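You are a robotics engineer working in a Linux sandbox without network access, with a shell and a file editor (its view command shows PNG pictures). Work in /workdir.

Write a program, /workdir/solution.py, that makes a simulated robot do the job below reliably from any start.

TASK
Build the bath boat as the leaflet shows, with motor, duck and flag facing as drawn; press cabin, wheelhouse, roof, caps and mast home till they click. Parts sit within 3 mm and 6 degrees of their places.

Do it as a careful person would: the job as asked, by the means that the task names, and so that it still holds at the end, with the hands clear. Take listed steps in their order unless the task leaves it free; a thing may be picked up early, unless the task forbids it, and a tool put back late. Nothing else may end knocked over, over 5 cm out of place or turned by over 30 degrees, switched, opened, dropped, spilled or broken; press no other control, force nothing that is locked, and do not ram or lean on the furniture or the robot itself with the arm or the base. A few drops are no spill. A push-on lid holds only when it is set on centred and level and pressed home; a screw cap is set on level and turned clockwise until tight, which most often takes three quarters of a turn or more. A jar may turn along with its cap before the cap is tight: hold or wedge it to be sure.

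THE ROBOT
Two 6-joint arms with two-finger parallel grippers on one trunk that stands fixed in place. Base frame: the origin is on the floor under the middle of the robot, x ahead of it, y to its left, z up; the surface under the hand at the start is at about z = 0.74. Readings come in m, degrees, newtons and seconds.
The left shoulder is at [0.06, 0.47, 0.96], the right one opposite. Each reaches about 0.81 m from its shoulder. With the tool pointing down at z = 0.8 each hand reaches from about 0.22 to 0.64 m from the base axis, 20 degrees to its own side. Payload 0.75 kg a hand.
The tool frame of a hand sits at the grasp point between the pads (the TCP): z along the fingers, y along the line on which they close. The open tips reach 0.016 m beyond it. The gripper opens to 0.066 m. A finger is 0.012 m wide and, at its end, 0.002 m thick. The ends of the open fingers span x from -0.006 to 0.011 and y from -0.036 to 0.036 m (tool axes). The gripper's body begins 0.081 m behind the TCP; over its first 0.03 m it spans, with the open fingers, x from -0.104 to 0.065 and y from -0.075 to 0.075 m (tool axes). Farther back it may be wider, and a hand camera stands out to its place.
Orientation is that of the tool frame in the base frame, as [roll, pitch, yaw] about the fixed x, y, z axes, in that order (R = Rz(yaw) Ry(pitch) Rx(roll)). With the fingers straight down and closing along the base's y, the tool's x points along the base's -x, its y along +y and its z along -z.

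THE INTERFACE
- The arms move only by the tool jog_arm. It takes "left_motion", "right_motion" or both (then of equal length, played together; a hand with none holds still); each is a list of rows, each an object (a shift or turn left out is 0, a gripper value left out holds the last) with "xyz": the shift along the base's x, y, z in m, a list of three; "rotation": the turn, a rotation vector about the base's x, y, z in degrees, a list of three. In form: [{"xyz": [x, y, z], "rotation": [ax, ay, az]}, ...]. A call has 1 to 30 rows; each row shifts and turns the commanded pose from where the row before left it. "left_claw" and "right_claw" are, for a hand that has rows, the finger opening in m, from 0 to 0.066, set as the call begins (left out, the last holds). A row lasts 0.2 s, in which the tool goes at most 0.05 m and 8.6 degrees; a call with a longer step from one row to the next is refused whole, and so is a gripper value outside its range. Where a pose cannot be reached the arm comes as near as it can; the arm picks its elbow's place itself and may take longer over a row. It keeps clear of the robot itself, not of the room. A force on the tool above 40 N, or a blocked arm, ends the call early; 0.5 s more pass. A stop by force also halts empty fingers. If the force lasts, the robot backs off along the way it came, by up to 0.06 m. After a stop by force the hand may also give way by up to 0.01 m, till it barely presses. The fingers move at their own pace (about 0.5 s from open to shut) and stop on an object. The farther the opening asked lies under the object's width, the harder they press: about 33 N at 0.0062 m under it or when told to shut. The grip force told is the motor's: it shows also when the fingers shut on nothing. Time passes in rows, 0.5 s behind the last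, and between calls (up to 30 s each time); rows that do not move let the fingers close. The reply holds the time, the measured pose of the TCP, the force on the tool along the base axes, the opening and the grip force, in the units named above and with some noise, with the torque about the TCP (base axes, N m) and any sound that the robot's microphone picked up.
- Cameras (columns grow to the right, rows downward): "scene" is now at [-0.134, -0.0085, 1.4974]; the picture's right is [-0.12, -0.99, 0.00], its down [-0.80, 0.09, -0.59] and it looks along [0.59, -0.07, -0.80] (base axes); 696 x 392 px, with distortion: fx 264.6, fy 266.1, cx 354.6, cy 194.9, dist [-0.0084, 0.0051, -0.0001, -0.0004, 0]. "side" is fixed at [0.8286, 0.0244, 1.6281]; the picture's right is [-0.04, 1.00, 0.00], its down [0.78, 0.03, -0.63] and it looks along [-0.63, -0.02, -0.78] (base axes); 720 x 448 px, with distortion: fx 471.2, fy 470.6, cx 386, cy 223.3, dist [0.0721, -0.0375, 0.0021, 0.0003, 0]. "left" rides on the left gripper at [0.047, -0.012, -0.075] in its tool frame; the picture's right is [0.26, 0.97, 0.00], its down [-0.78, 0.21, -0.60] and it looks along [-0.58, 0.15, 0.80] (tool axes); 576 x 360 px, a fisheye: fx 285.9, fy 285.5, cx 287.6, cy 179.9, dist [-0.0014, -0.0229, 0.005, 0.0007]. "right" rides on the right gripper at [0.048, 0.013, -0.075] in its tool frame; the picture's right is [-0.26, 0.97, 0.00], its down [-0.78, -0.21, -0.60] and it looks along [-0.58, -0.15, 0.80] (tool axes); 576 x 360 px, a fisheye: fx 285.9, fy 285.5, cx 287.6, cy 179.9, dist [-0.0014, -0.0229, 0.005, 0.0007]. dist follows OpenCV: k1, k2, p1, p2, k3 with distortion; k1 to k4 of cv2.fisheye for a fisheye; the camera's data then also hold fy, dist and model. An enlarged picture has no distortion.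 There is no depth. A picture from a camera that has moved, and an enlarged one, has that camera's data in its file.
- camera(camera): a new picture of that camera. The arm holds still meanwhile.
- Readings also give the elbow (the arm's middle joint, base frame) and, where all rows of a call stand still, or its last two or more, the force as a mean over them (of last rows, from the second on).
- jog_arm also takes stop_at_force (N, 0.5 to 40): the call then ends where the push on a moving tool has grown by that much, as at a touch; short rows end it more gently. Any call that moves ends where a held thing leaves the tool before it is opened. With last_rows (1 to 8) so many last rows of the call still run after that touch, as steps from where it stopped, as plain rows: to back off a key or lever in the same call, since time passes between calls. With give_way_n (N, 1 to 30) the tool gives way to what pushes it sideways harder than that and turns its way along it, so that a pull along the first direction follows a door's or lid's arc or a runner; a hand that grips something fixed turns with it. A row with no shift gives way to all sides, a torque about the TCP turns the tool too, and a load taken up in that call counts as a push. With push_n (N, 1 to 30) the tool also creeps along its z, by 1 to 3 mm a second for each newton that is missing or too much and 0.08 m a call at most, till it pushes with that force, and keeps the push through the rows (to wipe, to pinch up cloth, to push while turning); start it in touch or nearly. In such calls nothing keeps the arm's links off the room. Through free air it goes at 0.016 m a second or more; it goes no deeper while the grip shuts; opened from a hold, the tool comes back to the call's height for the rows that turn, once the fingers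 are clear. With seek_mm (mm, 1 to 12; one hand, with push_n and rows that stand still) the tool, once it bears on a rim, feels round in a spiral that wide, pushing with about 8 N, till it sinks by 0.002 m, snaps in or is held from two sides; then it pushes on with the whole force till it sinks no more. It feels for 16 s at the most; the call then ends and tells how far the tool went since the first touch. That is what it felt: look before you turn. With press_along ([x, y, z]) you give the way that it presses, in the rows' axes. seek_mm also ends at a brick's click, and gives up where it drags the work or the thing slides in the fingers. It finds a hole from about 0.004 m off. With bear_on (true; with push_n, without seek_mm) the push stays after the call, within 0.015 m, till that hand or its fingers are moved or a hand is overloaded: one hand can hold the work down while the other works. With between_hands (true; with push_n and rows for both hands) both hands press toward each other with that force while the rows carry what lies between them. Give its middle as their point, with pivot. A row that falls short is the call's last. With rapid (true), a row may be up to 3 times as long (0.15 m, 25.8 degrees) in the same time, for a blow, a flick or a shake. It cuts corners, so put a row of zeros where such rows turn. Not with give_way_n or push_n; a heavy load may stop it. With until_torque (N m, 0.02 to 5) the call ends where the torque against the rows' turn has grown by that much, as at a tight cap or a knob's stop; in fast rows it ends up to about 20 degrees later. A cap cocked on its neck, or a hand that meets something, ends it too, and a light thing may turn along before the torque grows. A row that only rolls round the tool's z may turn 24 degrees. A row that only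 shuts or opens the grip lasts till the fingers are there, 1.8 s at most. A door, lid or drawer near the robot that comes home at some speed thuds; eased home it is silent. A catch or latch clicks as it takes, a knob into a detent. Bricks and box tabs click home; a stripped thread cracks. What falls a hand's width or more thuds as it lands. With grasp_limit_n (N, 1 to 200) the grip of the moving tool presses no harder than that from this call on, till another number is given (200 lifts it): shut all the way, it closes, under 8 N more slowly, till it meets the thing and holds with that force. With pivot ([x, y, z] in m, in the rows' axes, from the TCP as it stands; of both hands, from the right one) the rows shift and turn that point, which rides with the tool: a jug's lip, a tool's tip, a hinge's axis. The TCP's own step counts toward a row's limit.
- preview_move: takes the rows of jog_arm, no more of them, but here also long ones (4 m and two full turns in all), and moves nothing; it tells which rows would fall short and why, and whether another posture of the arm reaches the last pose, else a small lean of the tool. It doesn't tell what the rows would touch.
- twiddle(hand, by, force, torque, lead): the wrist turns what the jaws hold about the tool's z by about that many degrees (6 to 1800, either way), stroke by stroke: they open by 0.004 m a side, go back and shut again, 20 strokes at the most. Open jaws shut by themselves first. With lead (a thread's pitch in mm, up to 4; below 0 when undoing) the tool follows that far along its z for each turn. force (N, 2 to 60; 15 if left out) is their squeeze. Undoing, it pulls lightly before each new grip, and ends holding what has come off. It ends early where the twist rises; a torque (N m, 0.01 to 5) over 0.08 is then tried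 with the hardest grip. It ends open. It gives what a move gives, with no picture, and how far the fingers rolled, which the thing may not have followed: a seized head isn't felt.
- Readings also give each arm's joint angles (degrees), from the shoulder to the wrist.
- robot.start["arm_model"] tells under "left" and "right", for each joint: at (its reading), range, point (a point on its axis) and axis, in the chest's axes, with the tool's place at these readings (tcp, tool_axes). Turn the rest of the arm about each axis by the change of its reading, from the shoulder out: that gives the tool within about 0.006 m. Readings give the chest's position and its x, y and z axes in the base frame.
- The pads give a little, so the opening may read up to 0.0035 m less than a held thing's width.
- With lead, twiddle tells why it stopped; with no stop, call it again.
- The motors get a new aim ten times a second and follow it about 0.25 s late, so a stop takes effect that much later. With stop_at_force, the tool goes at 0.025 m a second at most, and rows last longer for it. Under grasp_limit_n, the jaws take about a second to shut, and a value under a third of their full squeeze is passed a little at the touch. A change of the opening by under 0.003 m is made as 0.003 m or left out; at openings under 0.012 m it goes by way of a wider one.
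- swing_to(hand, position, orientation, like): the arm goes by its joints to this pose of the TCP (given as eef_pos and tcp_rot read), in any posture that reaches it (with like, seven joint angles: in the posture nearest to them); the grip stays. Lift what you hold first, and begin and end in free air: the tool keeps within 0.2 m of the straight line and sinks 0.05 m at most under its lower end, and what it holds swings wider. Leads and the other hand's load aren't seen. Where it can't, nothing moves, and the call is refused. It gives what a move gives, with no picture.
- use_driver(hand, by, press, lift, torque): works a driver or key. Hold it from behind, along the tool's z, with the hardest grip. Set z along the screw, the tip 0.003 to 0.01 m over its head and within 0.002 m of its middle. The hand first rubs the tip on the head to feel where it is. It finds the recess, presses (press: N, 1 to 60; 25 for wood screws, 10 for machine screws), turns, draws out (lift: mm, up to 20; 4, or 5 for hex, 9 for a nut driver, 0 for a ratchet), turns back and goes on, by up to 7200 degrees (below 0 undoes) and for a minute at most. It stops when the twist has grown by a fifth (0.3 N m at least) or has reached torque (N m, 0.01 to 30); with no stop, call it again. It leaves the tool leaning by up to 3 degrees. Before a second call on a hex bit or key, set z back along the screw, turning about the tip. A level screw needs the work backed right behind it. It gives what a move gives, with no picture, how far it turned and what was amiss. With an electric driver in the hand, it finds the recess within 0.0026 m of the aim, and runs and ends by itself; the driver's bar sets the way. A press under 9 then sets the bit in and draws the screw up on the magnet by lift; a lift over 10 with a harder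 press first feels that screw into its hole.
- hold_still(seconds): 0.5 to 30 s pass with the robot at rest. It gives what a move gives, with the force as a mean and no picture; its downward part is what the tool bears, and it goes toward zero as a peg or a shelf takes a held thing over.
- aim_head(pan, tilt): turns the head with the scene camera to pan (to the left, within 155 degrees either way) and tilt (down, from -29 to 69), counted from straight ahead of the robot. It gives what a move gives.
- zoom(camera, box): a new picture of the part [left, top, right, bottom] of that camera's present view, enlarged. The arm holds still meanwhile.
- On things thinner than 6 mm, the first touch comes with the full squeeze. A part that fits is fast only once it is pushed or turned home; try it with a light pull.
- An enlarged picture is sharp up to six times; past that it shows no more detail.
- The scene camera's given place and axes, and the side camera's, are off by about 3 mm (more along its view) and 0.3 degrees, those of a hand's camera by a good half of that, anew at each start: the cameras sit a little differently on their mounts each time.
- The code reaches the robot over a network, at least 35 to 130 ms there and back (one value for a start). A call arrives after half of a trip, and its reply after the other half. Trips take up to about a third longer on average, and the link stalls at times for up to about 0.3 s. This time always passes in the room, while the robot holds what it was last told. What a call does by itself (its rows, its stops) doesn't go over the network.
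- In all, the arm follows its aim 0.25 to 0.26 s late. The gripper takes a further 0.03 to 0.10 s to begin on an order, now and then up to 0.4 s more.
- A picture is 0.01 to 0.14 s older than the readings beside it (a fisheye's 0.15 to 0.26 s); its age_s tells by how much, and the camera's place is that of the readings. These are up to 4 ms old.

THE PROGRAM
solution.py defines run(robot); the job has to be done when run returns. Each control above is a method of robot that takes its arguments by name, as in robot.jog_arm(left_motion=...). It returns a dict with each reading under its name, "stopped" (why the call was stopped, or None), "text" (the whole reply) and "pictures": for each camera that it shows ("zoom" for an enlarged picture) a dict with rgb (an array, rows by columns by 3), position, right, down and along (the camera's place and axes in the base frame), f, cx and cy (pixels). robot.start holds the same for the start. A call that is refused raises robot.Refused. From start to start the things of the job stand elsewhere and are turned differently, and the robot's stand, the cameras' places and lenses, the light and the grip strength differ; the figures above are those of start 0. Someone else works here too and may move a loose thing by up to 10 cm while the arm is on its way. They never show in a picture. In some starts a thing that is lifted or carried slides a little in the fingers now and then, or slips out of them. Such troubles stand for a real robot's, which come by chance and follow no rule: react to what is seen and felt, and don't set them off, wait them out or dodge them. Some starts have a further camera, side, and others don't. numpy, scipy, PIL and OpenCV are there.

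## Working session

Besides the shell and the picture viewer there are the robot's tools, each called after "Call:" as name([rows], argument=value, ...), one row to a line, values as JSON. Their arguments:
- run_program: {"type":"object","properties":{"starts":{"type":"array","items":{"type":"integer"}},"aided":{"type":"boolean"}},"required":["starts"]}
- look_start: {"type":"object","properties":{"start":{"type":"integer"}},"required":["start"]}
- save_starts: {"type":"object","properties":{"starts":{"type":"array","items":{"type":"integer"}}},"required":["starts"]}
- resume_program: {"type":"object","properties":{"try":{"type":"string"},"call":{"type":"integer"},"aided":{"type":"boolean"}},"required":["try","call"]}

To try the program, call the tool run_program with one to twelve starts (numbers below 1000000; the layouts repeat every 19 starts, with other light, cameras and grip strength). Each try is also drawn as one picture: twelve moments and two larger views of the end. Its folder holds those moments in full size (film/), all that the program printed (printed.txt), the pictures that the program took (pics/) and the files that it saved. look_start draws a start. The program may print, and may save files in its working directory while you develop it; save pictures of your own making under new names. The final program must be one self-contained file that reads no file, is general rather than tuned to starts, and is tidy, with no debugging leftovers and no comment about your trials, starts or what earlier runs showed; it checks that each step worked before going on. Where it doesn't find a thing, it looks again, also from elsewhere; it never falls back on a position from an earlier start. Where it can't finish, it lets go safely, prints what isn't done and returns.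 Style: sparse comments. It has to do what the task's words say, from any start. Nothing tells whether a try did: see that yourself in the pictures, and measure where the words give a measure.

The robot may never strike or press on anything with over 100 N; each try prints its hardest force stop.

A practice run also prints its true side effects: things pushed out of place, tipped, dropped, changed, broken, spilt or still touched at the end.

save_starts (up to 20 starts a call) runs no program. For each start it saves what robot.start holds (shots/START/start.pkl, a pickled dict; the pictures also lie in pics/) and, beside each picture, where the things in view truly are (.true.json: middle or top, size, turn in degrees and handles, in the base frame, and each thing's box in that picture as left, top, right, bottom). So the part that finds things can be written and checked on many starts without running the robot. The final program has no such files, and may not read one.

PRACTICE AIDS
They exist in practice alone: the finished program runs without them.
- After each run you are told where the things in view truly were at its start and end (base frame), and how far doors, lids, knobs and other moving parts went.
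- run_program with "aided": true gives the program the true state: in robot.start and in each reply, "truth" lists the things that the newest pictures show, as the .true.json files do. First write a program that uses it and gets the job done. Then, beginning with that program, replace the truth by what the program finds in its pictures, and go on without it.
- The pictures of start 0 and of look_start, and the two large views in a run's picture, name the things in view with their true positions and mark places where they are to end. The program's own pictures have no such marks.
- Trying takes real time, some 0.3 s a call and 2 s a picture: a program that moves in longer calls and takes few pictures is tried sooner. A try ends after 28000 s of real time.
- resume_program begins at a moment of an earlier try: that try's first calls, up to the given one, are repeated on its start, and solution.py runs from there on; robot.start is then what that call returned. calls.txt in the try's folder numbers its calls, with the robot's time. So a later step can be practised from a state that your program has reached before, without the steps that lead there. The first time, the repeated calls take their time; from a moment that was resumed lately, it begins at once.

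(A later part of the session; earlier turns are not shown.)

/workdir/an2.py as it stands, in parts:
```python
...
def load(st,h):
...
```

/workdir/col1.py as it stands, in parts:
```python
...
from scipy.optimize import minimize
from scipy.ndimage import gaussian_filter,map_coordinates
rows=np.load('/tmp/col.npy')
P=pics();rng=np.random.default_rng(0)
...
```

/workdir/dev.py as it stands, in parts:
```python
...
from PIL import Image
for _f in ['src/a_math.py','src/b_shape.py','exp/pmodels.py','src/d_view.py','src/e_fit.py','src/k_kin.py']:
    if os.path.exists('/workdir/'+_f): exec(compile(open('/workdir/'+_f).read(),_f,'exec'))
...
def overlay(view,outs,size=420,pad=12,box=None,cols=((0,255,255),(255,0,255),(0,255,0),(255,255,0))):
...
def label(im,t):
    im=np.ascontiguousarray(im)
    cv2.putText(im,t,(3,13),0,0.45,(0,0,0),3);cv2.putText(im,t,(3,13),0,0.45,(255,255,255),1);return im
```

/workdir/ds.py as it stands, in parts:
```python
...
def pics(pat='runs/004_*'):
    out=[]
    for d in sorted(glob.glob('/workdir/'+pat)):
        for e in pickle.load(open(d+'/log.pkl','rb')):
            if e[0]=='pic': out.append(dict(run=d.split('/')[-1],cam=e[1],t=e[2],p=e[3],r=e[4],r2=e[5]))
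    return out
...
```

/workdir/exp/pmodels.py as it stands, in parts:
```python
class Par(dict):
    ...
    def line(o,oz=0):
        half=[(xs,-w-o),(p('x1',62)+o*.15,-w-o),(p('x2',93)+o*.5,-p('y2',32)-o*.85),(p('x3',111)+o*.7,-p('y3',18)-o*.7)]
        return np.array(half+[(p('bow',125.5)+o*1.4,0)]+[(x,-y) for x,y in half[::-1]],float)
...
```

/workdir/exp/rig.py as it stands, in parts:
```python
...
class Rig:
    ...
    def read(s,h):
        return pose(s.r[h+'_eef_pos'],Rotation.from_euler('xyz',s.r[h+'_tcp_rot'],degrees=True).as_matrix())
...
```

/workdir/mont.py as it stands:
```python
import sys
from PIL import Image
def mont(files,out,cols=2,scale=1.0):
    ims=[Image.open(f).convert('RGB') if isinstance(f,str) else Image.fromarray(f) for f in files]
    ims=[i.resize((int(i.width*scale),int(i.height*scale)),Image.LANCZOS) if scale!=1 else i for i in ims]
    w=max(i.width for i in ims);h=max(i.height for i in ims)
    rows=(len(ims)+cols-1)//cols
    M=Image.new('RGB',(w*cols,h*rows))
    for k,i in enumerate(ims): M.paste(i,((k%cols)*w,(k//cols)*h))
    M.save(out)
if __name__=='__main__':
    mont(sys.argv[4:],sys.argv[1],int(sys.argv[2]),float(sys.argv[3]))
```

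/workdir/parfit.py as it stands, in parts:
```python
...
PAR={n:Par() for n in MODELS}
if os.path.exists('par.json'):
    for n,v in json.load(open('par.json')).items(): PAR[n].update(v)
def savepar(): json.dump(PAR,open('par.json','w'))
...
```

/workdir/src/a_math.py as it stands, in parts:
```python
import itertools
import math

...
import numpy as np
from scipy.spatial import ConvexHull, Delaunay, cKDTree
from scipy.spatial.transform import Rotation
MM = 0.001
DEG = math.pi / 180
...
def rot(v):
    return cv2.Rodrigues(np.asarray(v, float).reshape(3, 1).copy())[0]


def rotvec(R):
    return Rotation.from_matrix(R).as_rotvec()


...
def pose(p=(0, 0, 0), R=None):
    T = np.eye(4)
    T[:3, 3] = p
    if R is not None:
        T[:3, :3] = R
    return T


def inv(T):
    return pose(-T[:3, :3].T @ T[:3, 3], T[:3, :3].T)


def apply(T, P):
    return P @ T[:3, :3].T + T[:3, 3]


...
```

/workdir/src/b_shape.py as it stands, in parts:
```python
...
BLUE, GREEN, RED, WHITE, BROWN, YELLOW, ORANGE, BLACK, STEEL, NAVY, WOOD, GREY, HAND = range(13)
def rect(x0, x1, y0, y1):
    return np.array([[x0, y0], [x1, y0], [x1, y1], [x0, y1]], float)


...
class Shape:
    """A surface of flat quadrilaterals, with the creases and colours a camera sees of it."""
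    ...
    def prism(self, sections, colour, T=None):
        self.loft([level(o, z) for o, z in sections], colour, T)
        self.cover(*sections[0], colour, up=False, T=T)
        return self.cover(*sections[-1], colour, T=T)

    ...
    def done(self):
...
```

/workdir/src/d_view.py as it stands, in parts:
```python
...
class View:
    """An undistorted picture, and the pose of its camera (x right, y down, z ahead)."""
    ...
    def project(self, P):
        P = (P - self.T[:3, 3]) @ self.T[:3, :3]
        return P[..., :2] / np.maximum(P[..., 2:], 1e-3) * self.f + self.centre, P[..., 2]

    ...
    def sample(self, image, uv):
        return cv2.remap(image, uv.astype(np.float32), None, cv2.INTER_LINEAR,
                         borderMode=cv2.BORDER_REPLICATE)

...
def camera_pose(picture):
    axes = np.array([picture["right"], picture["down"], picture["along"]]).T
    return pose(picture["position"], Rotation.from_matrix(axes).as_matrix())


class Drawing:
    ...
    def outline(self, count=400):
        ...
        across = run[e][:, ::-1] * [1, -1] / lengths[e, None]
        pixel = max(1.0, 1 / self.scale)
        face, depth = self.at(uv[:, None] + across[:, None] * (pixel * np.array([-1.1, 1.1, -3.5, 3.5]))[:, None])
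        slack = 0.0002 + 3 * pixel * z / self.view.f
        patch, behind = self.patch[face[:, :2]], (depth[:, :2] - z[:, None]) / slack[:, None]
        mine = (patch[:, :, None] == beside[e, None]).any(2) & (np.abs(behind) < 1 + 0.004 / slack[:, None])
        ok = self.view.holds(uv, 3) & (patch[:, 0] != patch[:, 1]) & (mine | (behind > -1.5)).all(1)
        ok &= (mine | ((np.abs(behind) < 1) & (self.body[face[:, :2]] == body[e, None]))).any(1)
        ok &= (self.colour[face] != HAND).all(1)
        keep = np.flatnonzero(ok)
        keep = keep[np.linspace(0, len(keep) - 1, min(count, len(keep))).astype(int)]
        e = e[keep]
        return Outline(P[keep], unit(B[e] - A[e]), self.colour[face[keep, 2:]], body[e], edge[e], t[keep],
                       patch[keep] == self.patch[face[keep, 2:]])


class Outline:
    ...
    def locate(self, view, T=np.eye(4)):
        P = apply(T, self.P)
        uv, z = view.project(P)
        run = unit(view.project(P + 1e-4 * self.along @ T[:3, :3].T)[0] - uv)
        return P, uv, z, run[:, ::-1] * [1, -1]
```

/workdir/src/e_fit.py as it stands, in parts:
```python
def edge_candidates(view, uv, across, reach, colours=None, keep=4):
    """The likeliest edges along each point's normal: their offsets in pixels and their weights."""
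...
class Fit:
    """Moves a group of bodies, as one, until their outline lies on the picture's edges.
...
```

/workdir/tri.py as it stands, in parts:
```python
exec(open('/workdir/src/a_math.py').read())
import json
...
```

View /tmp/a.png

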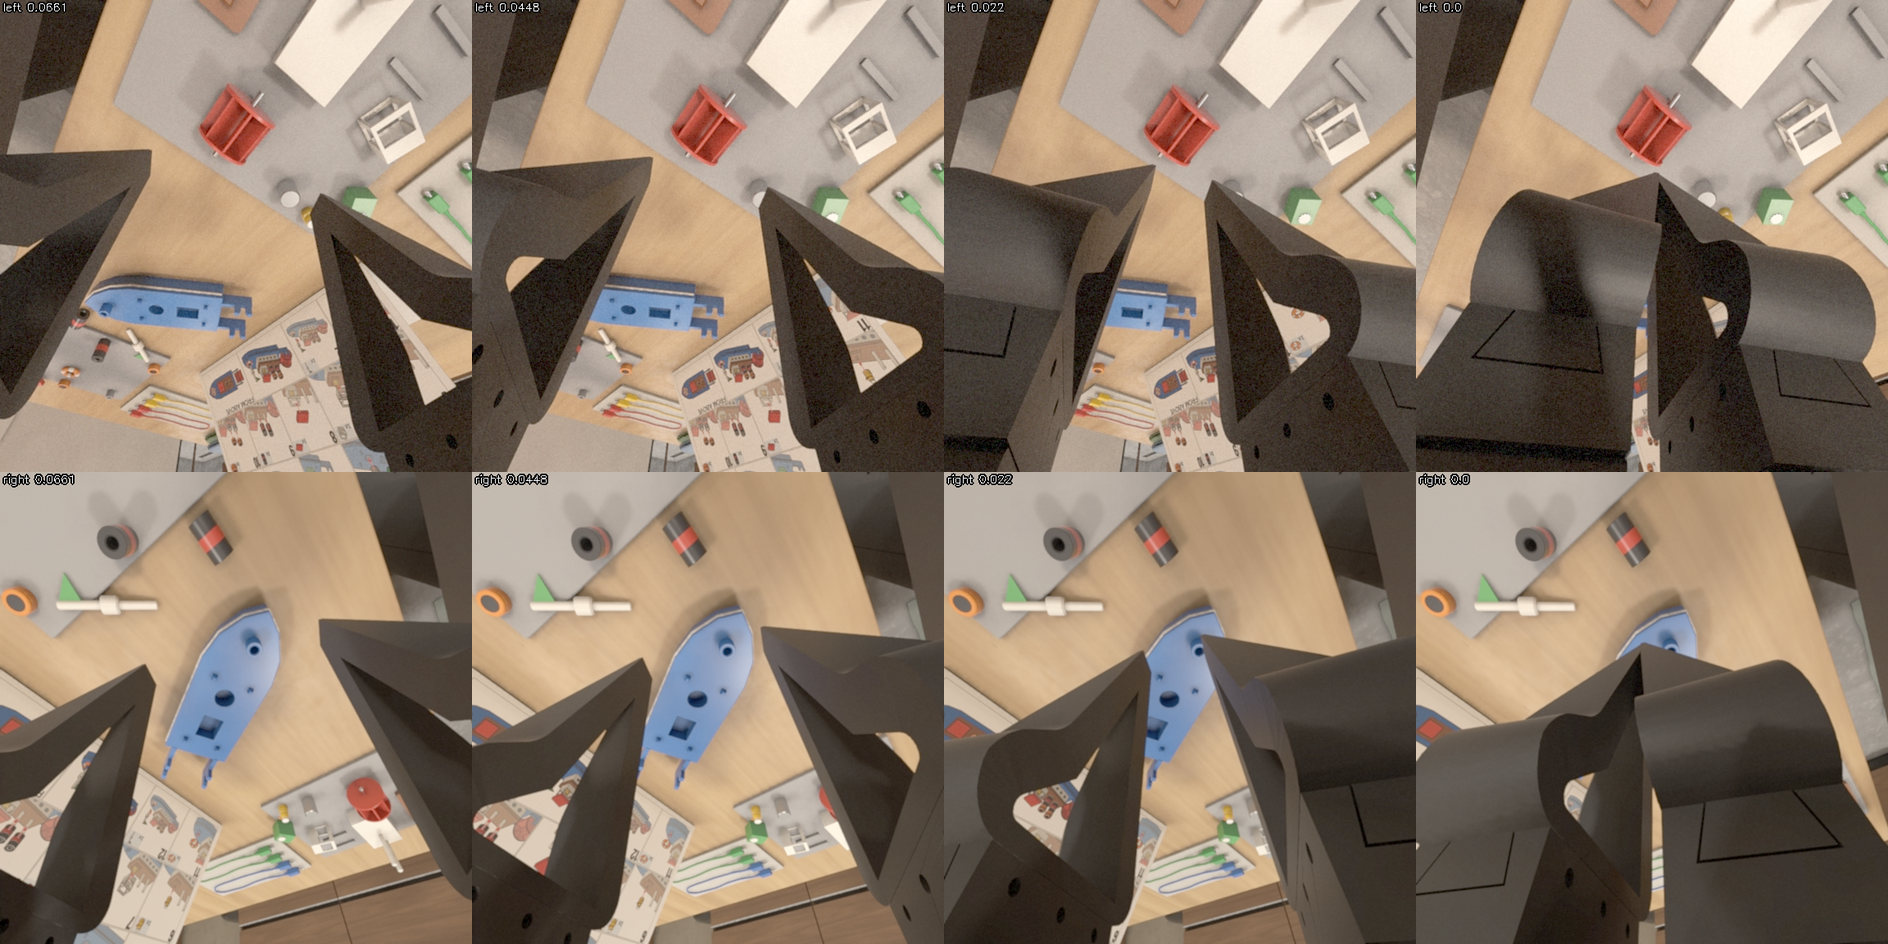

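View /tmp/b.png

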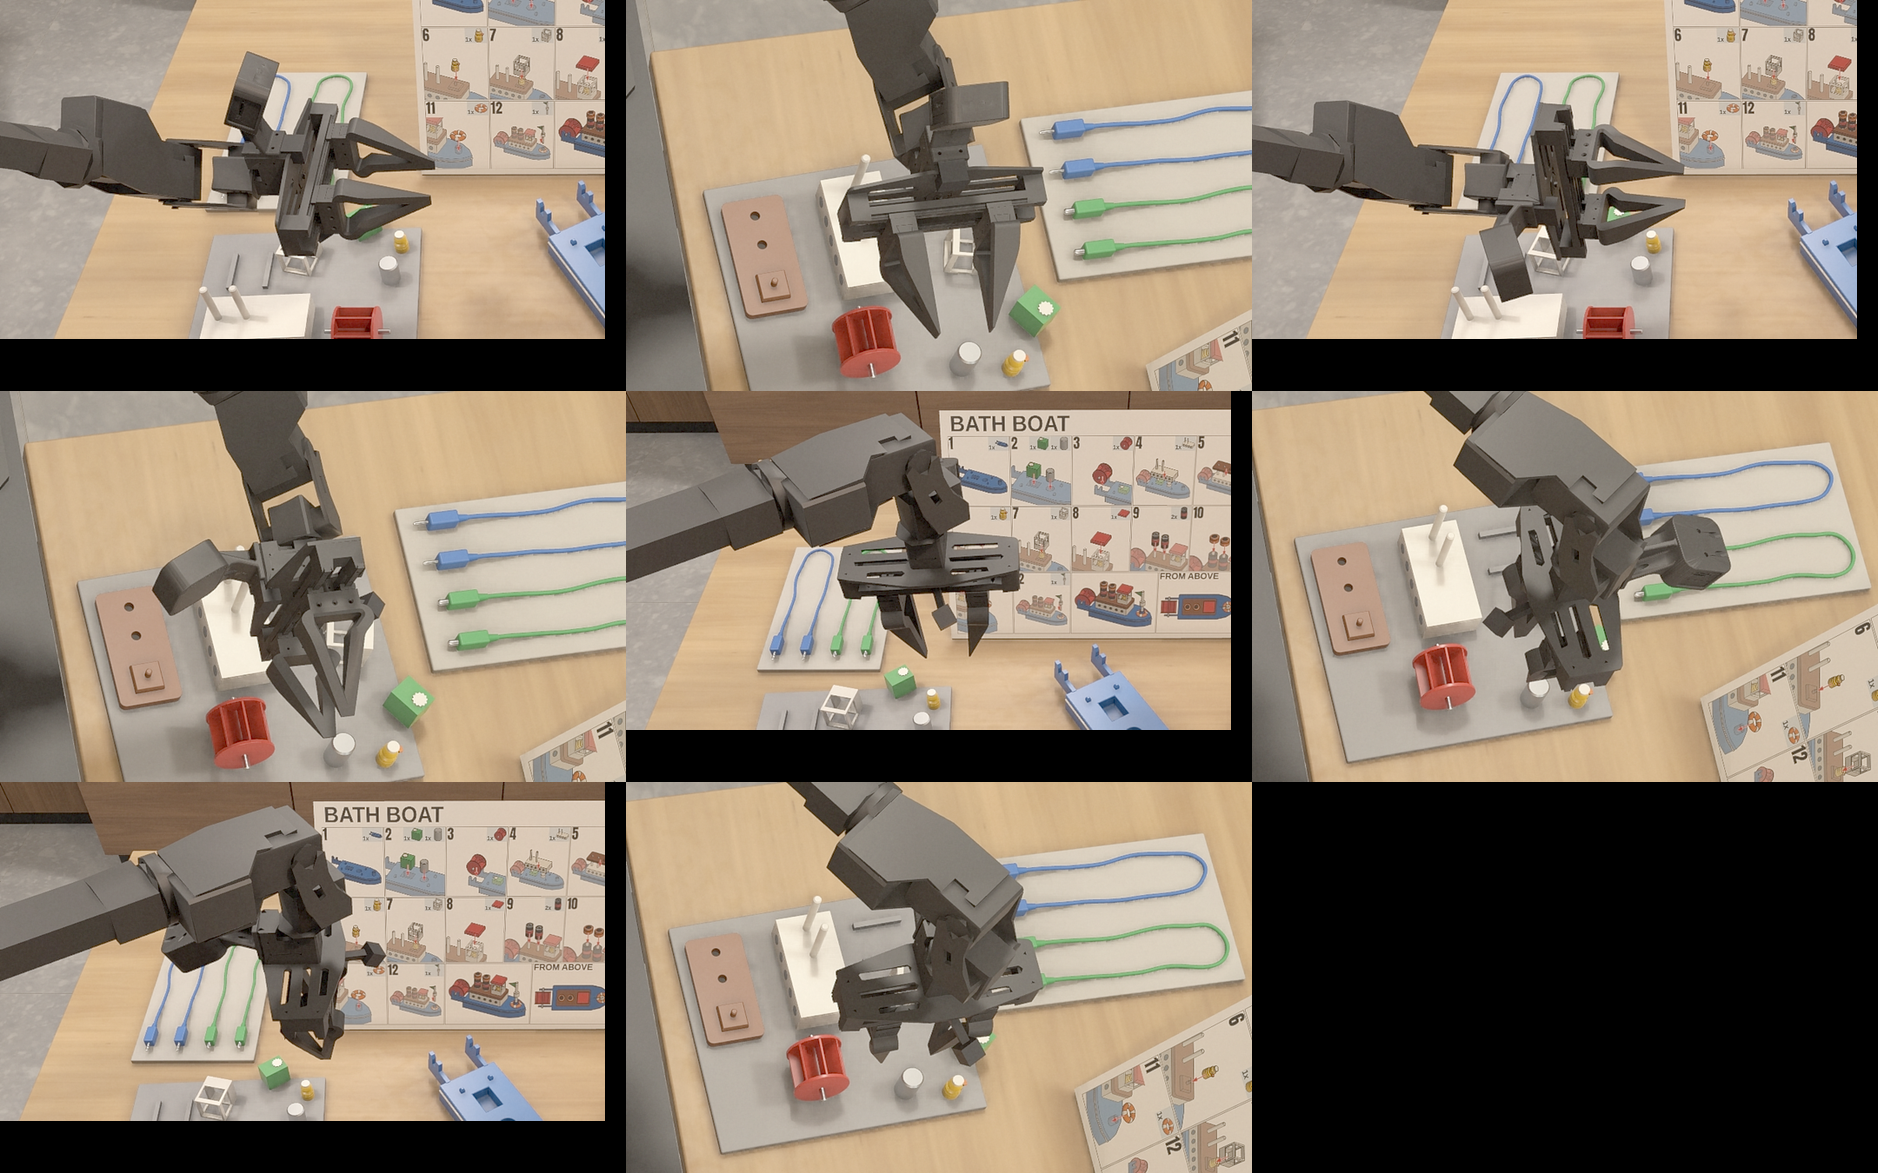

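```bash
cd /workdir && cat >> ds.py <<'E'
from scipy.spatial.transform import Rotation as _R
def readpose(r,h):
    T=np.eye(4);T[:3,3]=r[h+'_eef_pos'];T[:3,:3]=_R.from_euler('xyz',r[h+'_tcp_rot'],degrees=True).as_matrix();return T
E
cat > t.py <<'E'
from dev import *
from ds import *
ims=[]
for run in('runs/005_start4','runs/005_start1'):
  P=pics(run)
  F=[p for p in P if isinstance(p['t'],tuple) and p['t'][0]=='fingers']
  for p in F:
    h=p['cam'];w=p['r'][h+'_width']
    if w<0.04: continue
    M=inv(readpose(p['r'],h))@camera_pose(p['p']);v=View(p['p'],M)
    if w>0.06: print(h,M[:3,3]*1000,rotvec(M[:3,:3])/DEG)
    sg=1 if h=='left' else -1
    s=5
    x,z=np.meshgrid(np.arange(-45,45,1/s),np.arange(-85,25,1/s))
    uv=v.project(np.dstack([x*MM,0*x+sg*w/2,z*MM]))[0]
    im=np.clip((cv2.remap(v.rgb,uv.astype(np.float32),None,cv2.INTER_LINEAR)/255.)**0.45*255,0,255).astype(np.uint8)
    for a in range(-40,41,10): cv2.line(im,((a+45)*s,0),((a+45)*s,2000),(0,255,255) if a else (255,0,0))
    for a in range(-80,21,10): cv2.line(im,(0,(a+85)*s),(2000,(a+85)*s),(0,255,255) if a else (255,0,0))
    ims.append(label(im,f'{h} {w}'))
mont(ims,'/tmp/a.png',4)
E
python t.py
```

```text
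left [ 46.77 -13.49 -75.87] [-31.2  -23.98  72.49]
right [ 46.5   12.69 -76.28] [-25.64 -33.47 100.77]
left [ 46.96 -13.21 -75.95] [-31.02 -23.99  72.53]
right [ 46.8   12.4  -76.16] [-25.77 -33.36 100.89]
```

View /tmp/a.png

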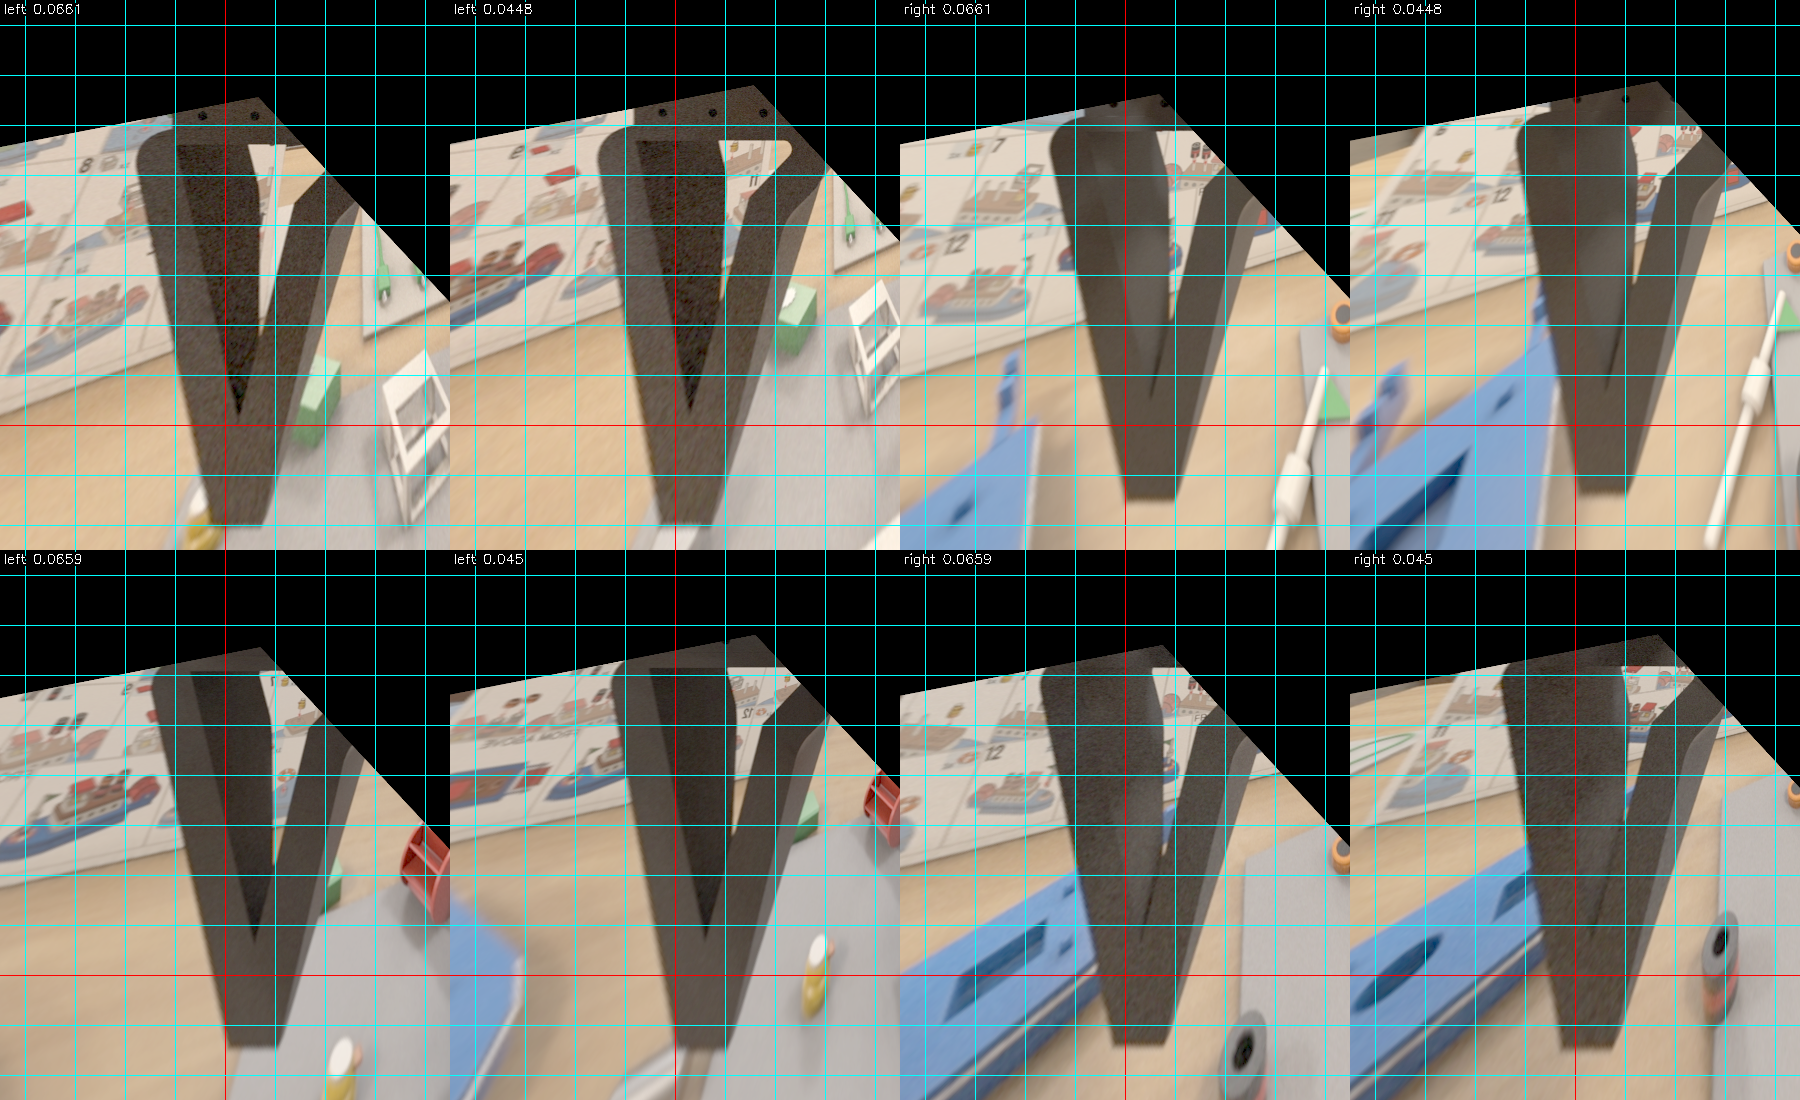

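```bash
cd /workdir && cat > src/c_colour.py <<'E'


# ---------------------------------------------------------------- colours

# Red, green, blue in plain light; log gloss; spread of brightness; share in deep shade.
PAINTS = {
    BLUE: (59, 101, 161, -3.6, 0.45, 0.4), GREEN: (68, 129, 61, -4.1, 0.45, 0.35),
    RED: (155, 37, 24, -4.2, 0.5, 0.5), WHITE: (202, 183, 160, -3.6, 0.5, 0.3),
    BROWN: (124, 77, 53, -4.8, 0.45, 0.2), YELLOW: (177, 127, 9, -4.3, 0.45, 0.5),
    ORANGE: (191, 96, 20, -4.0, 0.42, 0.5), BLACK: (46, 41, 37, -5.0, 0.8, 0.25),
    STEEL: (125, 115, 105, -3.6, 0.9, 0.15), NAVY: (38, 57, 73, -4.8, 0.45, 0.3),
    WOOD: (168, 122, 78, -5.5, 0.45, 0.12), GREY: (126, 116, 106, -3.9, 0.42, 0.12),
    HAND: (34, 29, 24, -6.5, 0.65, 0.45)}
BINS = 48


def colour_bin(rgb):
    i = (np.sqrt(np.maximum(rgb, 0) / 255) * (BINS - 1) + 0.5).astype(np.int32)
    return (i[..., 0] * BINS + i[..., 1]) * BINS + i[..., 2]


@functools.lru_cache(None)
def colour_odds():
    """For each paint and pixel colour: log odds of that paint against the usual background."""
    chance = np.random.default_rng(1)
    n, u = chance.normal(size=(60000, 6)), chance.random((60000, 3))
    density = []
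    for *rgb, gloss, wide, deep in PAINTS.values():
        shade = np.clip(1 - u[:, 0] / deep, 0, 1)
        warm = 0.6 * deep * u[:, 1] ** 3 + 0.4 * shade * u[:, 2] + 0.11 * n[:, 4]
        light = np.exp((wide * n[:, 0] - 3.5 * shade ** 2)[:, None] + 0.055 * n[:, 1:4] + np.outer(warm, [1, 0, -1.15]))
        glare = np.outer(np.exp(np.minimum(gloss + 1.3 * n[:, 5], -0.3)), [1.2, 1, 0.85])
        seen = 255 * np.minimum(((np.array(rgb) / 255) ** 2.2 + glare) * light, 1) ** (1 / 2.2)
        counts = np.bincount(colour_bin(seen), minlength=BINS ** 3).reshape(BINS, BINS, BINS) / len(n)
        density.append((0.9 * gaussian_filter(counts, 0.7) + 0.1 * gaussian_filter(counts, 2.0)).ravel() + 1e-7)
    density = np.array(density)
    usual = 0.3 * density[WOOD] + 0.3 * density[GREY] + 0.4 * density.mean(0) + 1e-6
    odds = np.clip(np.log(density / usual), -4, 2.5)
    return np.vstack([odds, np.zeros(BINS ** 3)]).astype(np.float32)


def colour_agreement(view, line, colours):
    """How well the paints expected on the two sides suit an edge at each place of these lines."""
    bins = colour_bin(view.sample(view.smooth, line))
    odds = colour_odds()
    before, after = bins[:, :-6], bins[:, 6:]
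    a, b = colours.T[:, :, None]
    right = odds[a, before] + odds[b, after]
    spill = np.where(a == b, 0, np.maximum(odds[a, after] - odds[b, after], 0)
                     + np.maximum(odds[b, before] - odds[a, before], 0))
    return 0.12 + 0.88 / (1 + np.exp(-1.2 * (np.minimum(right, 1.0) + 2.0 - 1.3 * spill)))
E
python - <<'E'
s=open('/workdir/src/a_math.py').read()
s=s.replace("import itertools\n","import functools\nimport itertools\n").replace("from scipy.spatial import","from scipy.ndimage import gaussian_filter\nfrom scipy.spatial import")
open('/workdir/src/a_math.py','w').write(s)
s=open('/workdir/dev.py').read()
s=s.replace("'exp/pmodels.py',","'src/c_colour.py','exp/pmodels.py',")
open('/workdir/dev.py','w').write(s)
s=open('/workdir/src/d_view.py').read()
s=s.replace("        ok &= (self.colour[face] != HAND).all(1)\n","        ok &= ((self.colour[face] != HAND) | (self.body[face] < self.own)).all(1)\n")
open('/workdir/src/d_view.py','w').write(s)
s=open('/workdir/exp/pmodels.py').read()
s+='''
def m_finger(p,side):
    S=[(p('z0',16),p('a0',-2.5),p('b0',7.5),p('t0',2)),(p('z1',-41),p('a1',-13.5),p('b1',20),p('t1',17)),
       (p('z2',-46),p('a2',-14.5),p('b2',23.5),p('t2',18.5)),(p('z3',-52),p('a3',-15.6),p('b3',30),p('t3',20)),
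       (p('z4',-56),p('a4',-15.5),p('b4',32.5),p('t4',21)),(p('z5',-61),p('a5',-10),p('b5',31),p('t5',21)),(-74,-9,p('b6',29),p('t6',23))]
    return Shape().prism([(rect(a,b,*sorted((0,side*t))),z) for z,a,b,t in S[::-1]],HAND)
'''
open('/workdir/exp/pmodels.py','w').write(s)
E
cat > fingfit.py <<'E'
from parfit import *
from ds import *
par=PAR.setdefault('finger',Par())
par.update(json.load(open('par.json')).get('finger',{}))
cams=[]
for run in('runs/005_start4','runs/005_start1'):
  P=pics(run)
  for h in('left','right'):
    F=[p for p in P if isinstance(p['t'],tuple) and p['t'][0]=='fingers' and p['cam']==h]
    M=inv(readpose(F[0]['r'],h))@camera_pose(F[0]['p'])
    cams.append([[(View(p['p'],M),p['r'][h+'_width']) for p in F],np.eye(4)])
fixed=('z0','t0','z1','z2','z3','z4','z5','a0')
def bodies(S,w,M): return [(s,M@pose([0,sg*(w/2+par['g']*MM),0])) for s,sg in zip(S,(1,-1))]
par.setdefault('g',0.)
for it,reach in enumerate((20,20,16,12,10,8,6,6,4,4,3,3)):
    S=[m_finger(par,sg).done() for sg in(1,-1)]
    keys=[k for k in par if k not in fixed]
    dV=[]
    for s,sg in zip(S,(1,-1)):
        dV.append([])
        for k in keys:
            q=Par(par);q[k]+=1e-6
            d=(np.array(m_finger(q,sg).corners,float).reshape(-1,3)[s.firsts]*MM-s.points)/1e-6
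            d[np.abs(d).max(1)>0.02]=0
            if k=='g': d[:,1]=sg*MM
            dV[-1].append(d)
    dV=np.array(dV);n=len(keys);N=n+6*len(cams)
    H=np.diag(np.r_[np.ones(n)*(1e4 if it<2 else 1),np.tile([1/.002**2]*3+[1/.003**2]*3,len(cams))]);b=np.zeros(N);sc=[];ims=[]
    for ci,cam in enumerate(cams):
        sl=np.r_[:n,n+6*ci:n+6*ci+6]
        C=cam[0][0][0].T[:3,3]
        b[sl[n:]]-=np.diag(H)[sl[n:]]*np.r_[apply(cam[1],C)-C,rotvec(cam[1][:3,:3])]
        for v,w in cam[0]:
            f=Fit(v,bodies(S,w,cam[1]),[1e-6]*6,pivot=C,reach=(reach,),count=500)
            o=f.outline;e=np.array([S[bb].edges[ee] for bb,ee in zip(o.body,o.edge)])
            dP=dV[o.body,:,e[:,0]]*(1-o.t)[:,None,None]+dV[o.body,:,e[:,1]]*o.t[:,None,None]
            _,uv,z,ac=o.locate(v);off,wt=edge_candidates(v,uv,ac,reach,o.colours)
            near=wt*np.exp(-.5*(off/(reach*.5))**2);tot=near.sum(1)+1e-9;res=(near*off).sum(1)/tot;W=tot/(tot+.1)*.1/(1+(reach*.1)**2)
            A=np.c_[np.einsum('nkc,nc->nk',dP,f.J[:,:3]),f.J]
            H[np.ix_(sl,sl)]+=A.T@(A*W[:,None]);b[sl]+=A.T@(W*res);sc.append(f.score)
            if ci in(0,3): ims.append(overlay(View(dict(rgb=((v.rgb/255.)**.5*255).astype(np.uint8),f=v.f,cx=v.centre[0]+.5,cy=v.centre[1]+.5),v.T),[o],470,box=(0,0,576,576)))
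    x=np.linalg.solve(H,b)
    for k,d in zip(keys,x): par[k]+=float(np.clip(d,-1.5,1.5))
    for ci,cam in enumerate(cams):
        d=x[n+6*ci:n+6*ci+6];C=cam[0][0][0].T[:3,3];cam[1]=pose(C+d[:3],rot(d[3:]))@pose(-C)@cam[1]
print(np.array(sc),{k:round(v,1) for k,v in par.items()})
for cam in cams: C=cam[0][0][0].T[:3,3];print((apply(cam[1],C)-C)*1000,rotvec(cam[1][:3,:3])/DEG)
mont(ims,'/tmp/a.png',4);savepar()
E
sed -i 's/for n,v in json.load(open(.par.json.)).items(): PAR\[n\].update(v)/for n,v in json.load(open("par.json")).items(): PAR.setdefault(n,Par()).update(v)/' parfit.py calib0.py
time python fingfit.py
```

```text
[0.24 0.27 0.19 0.13 0.37 0.28 0.22 0.12 0.38 0.28 0.21 0.09 0.3  0.3  0.19 0.07] {'g': 0.3, 'z0': 16, 'a0': -2.5, 'b0': 6.9, 't0': 2, 'z1': -41, 'a1': -13.7, 'b1': 20.3, 't1': 20.8, 'z2': -46, 'a2': -15.4, 'b2': 23.2, 't2': 18.5, 'z3': -52, 'a3': -16.7, 'b3': 28.4, 't3': 20.6, 'z4': -56, 'a4': -17.9, 'b4': 31.5, 't4': 21.3, 'z5': -61, 'a5': -10.4, 'b5': 29.1, 't5': 21.2, 'b6': 26.8, 't6': 21.9}
[2.22 0.6  1.32] [ 0.76 -0.43  0.75]
[ 2.19  0.29 -0.06] [ 0.14  0.25 -0.08]
[ 3.12 -0.25 -1.34] [0.14 0.41 0.31]
[ 1.52 -0.69 -1.36] [-0.5  -0.32 -0.79]
real	0m4.146s
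user	0m4.303s
sys	0m0.202s
```

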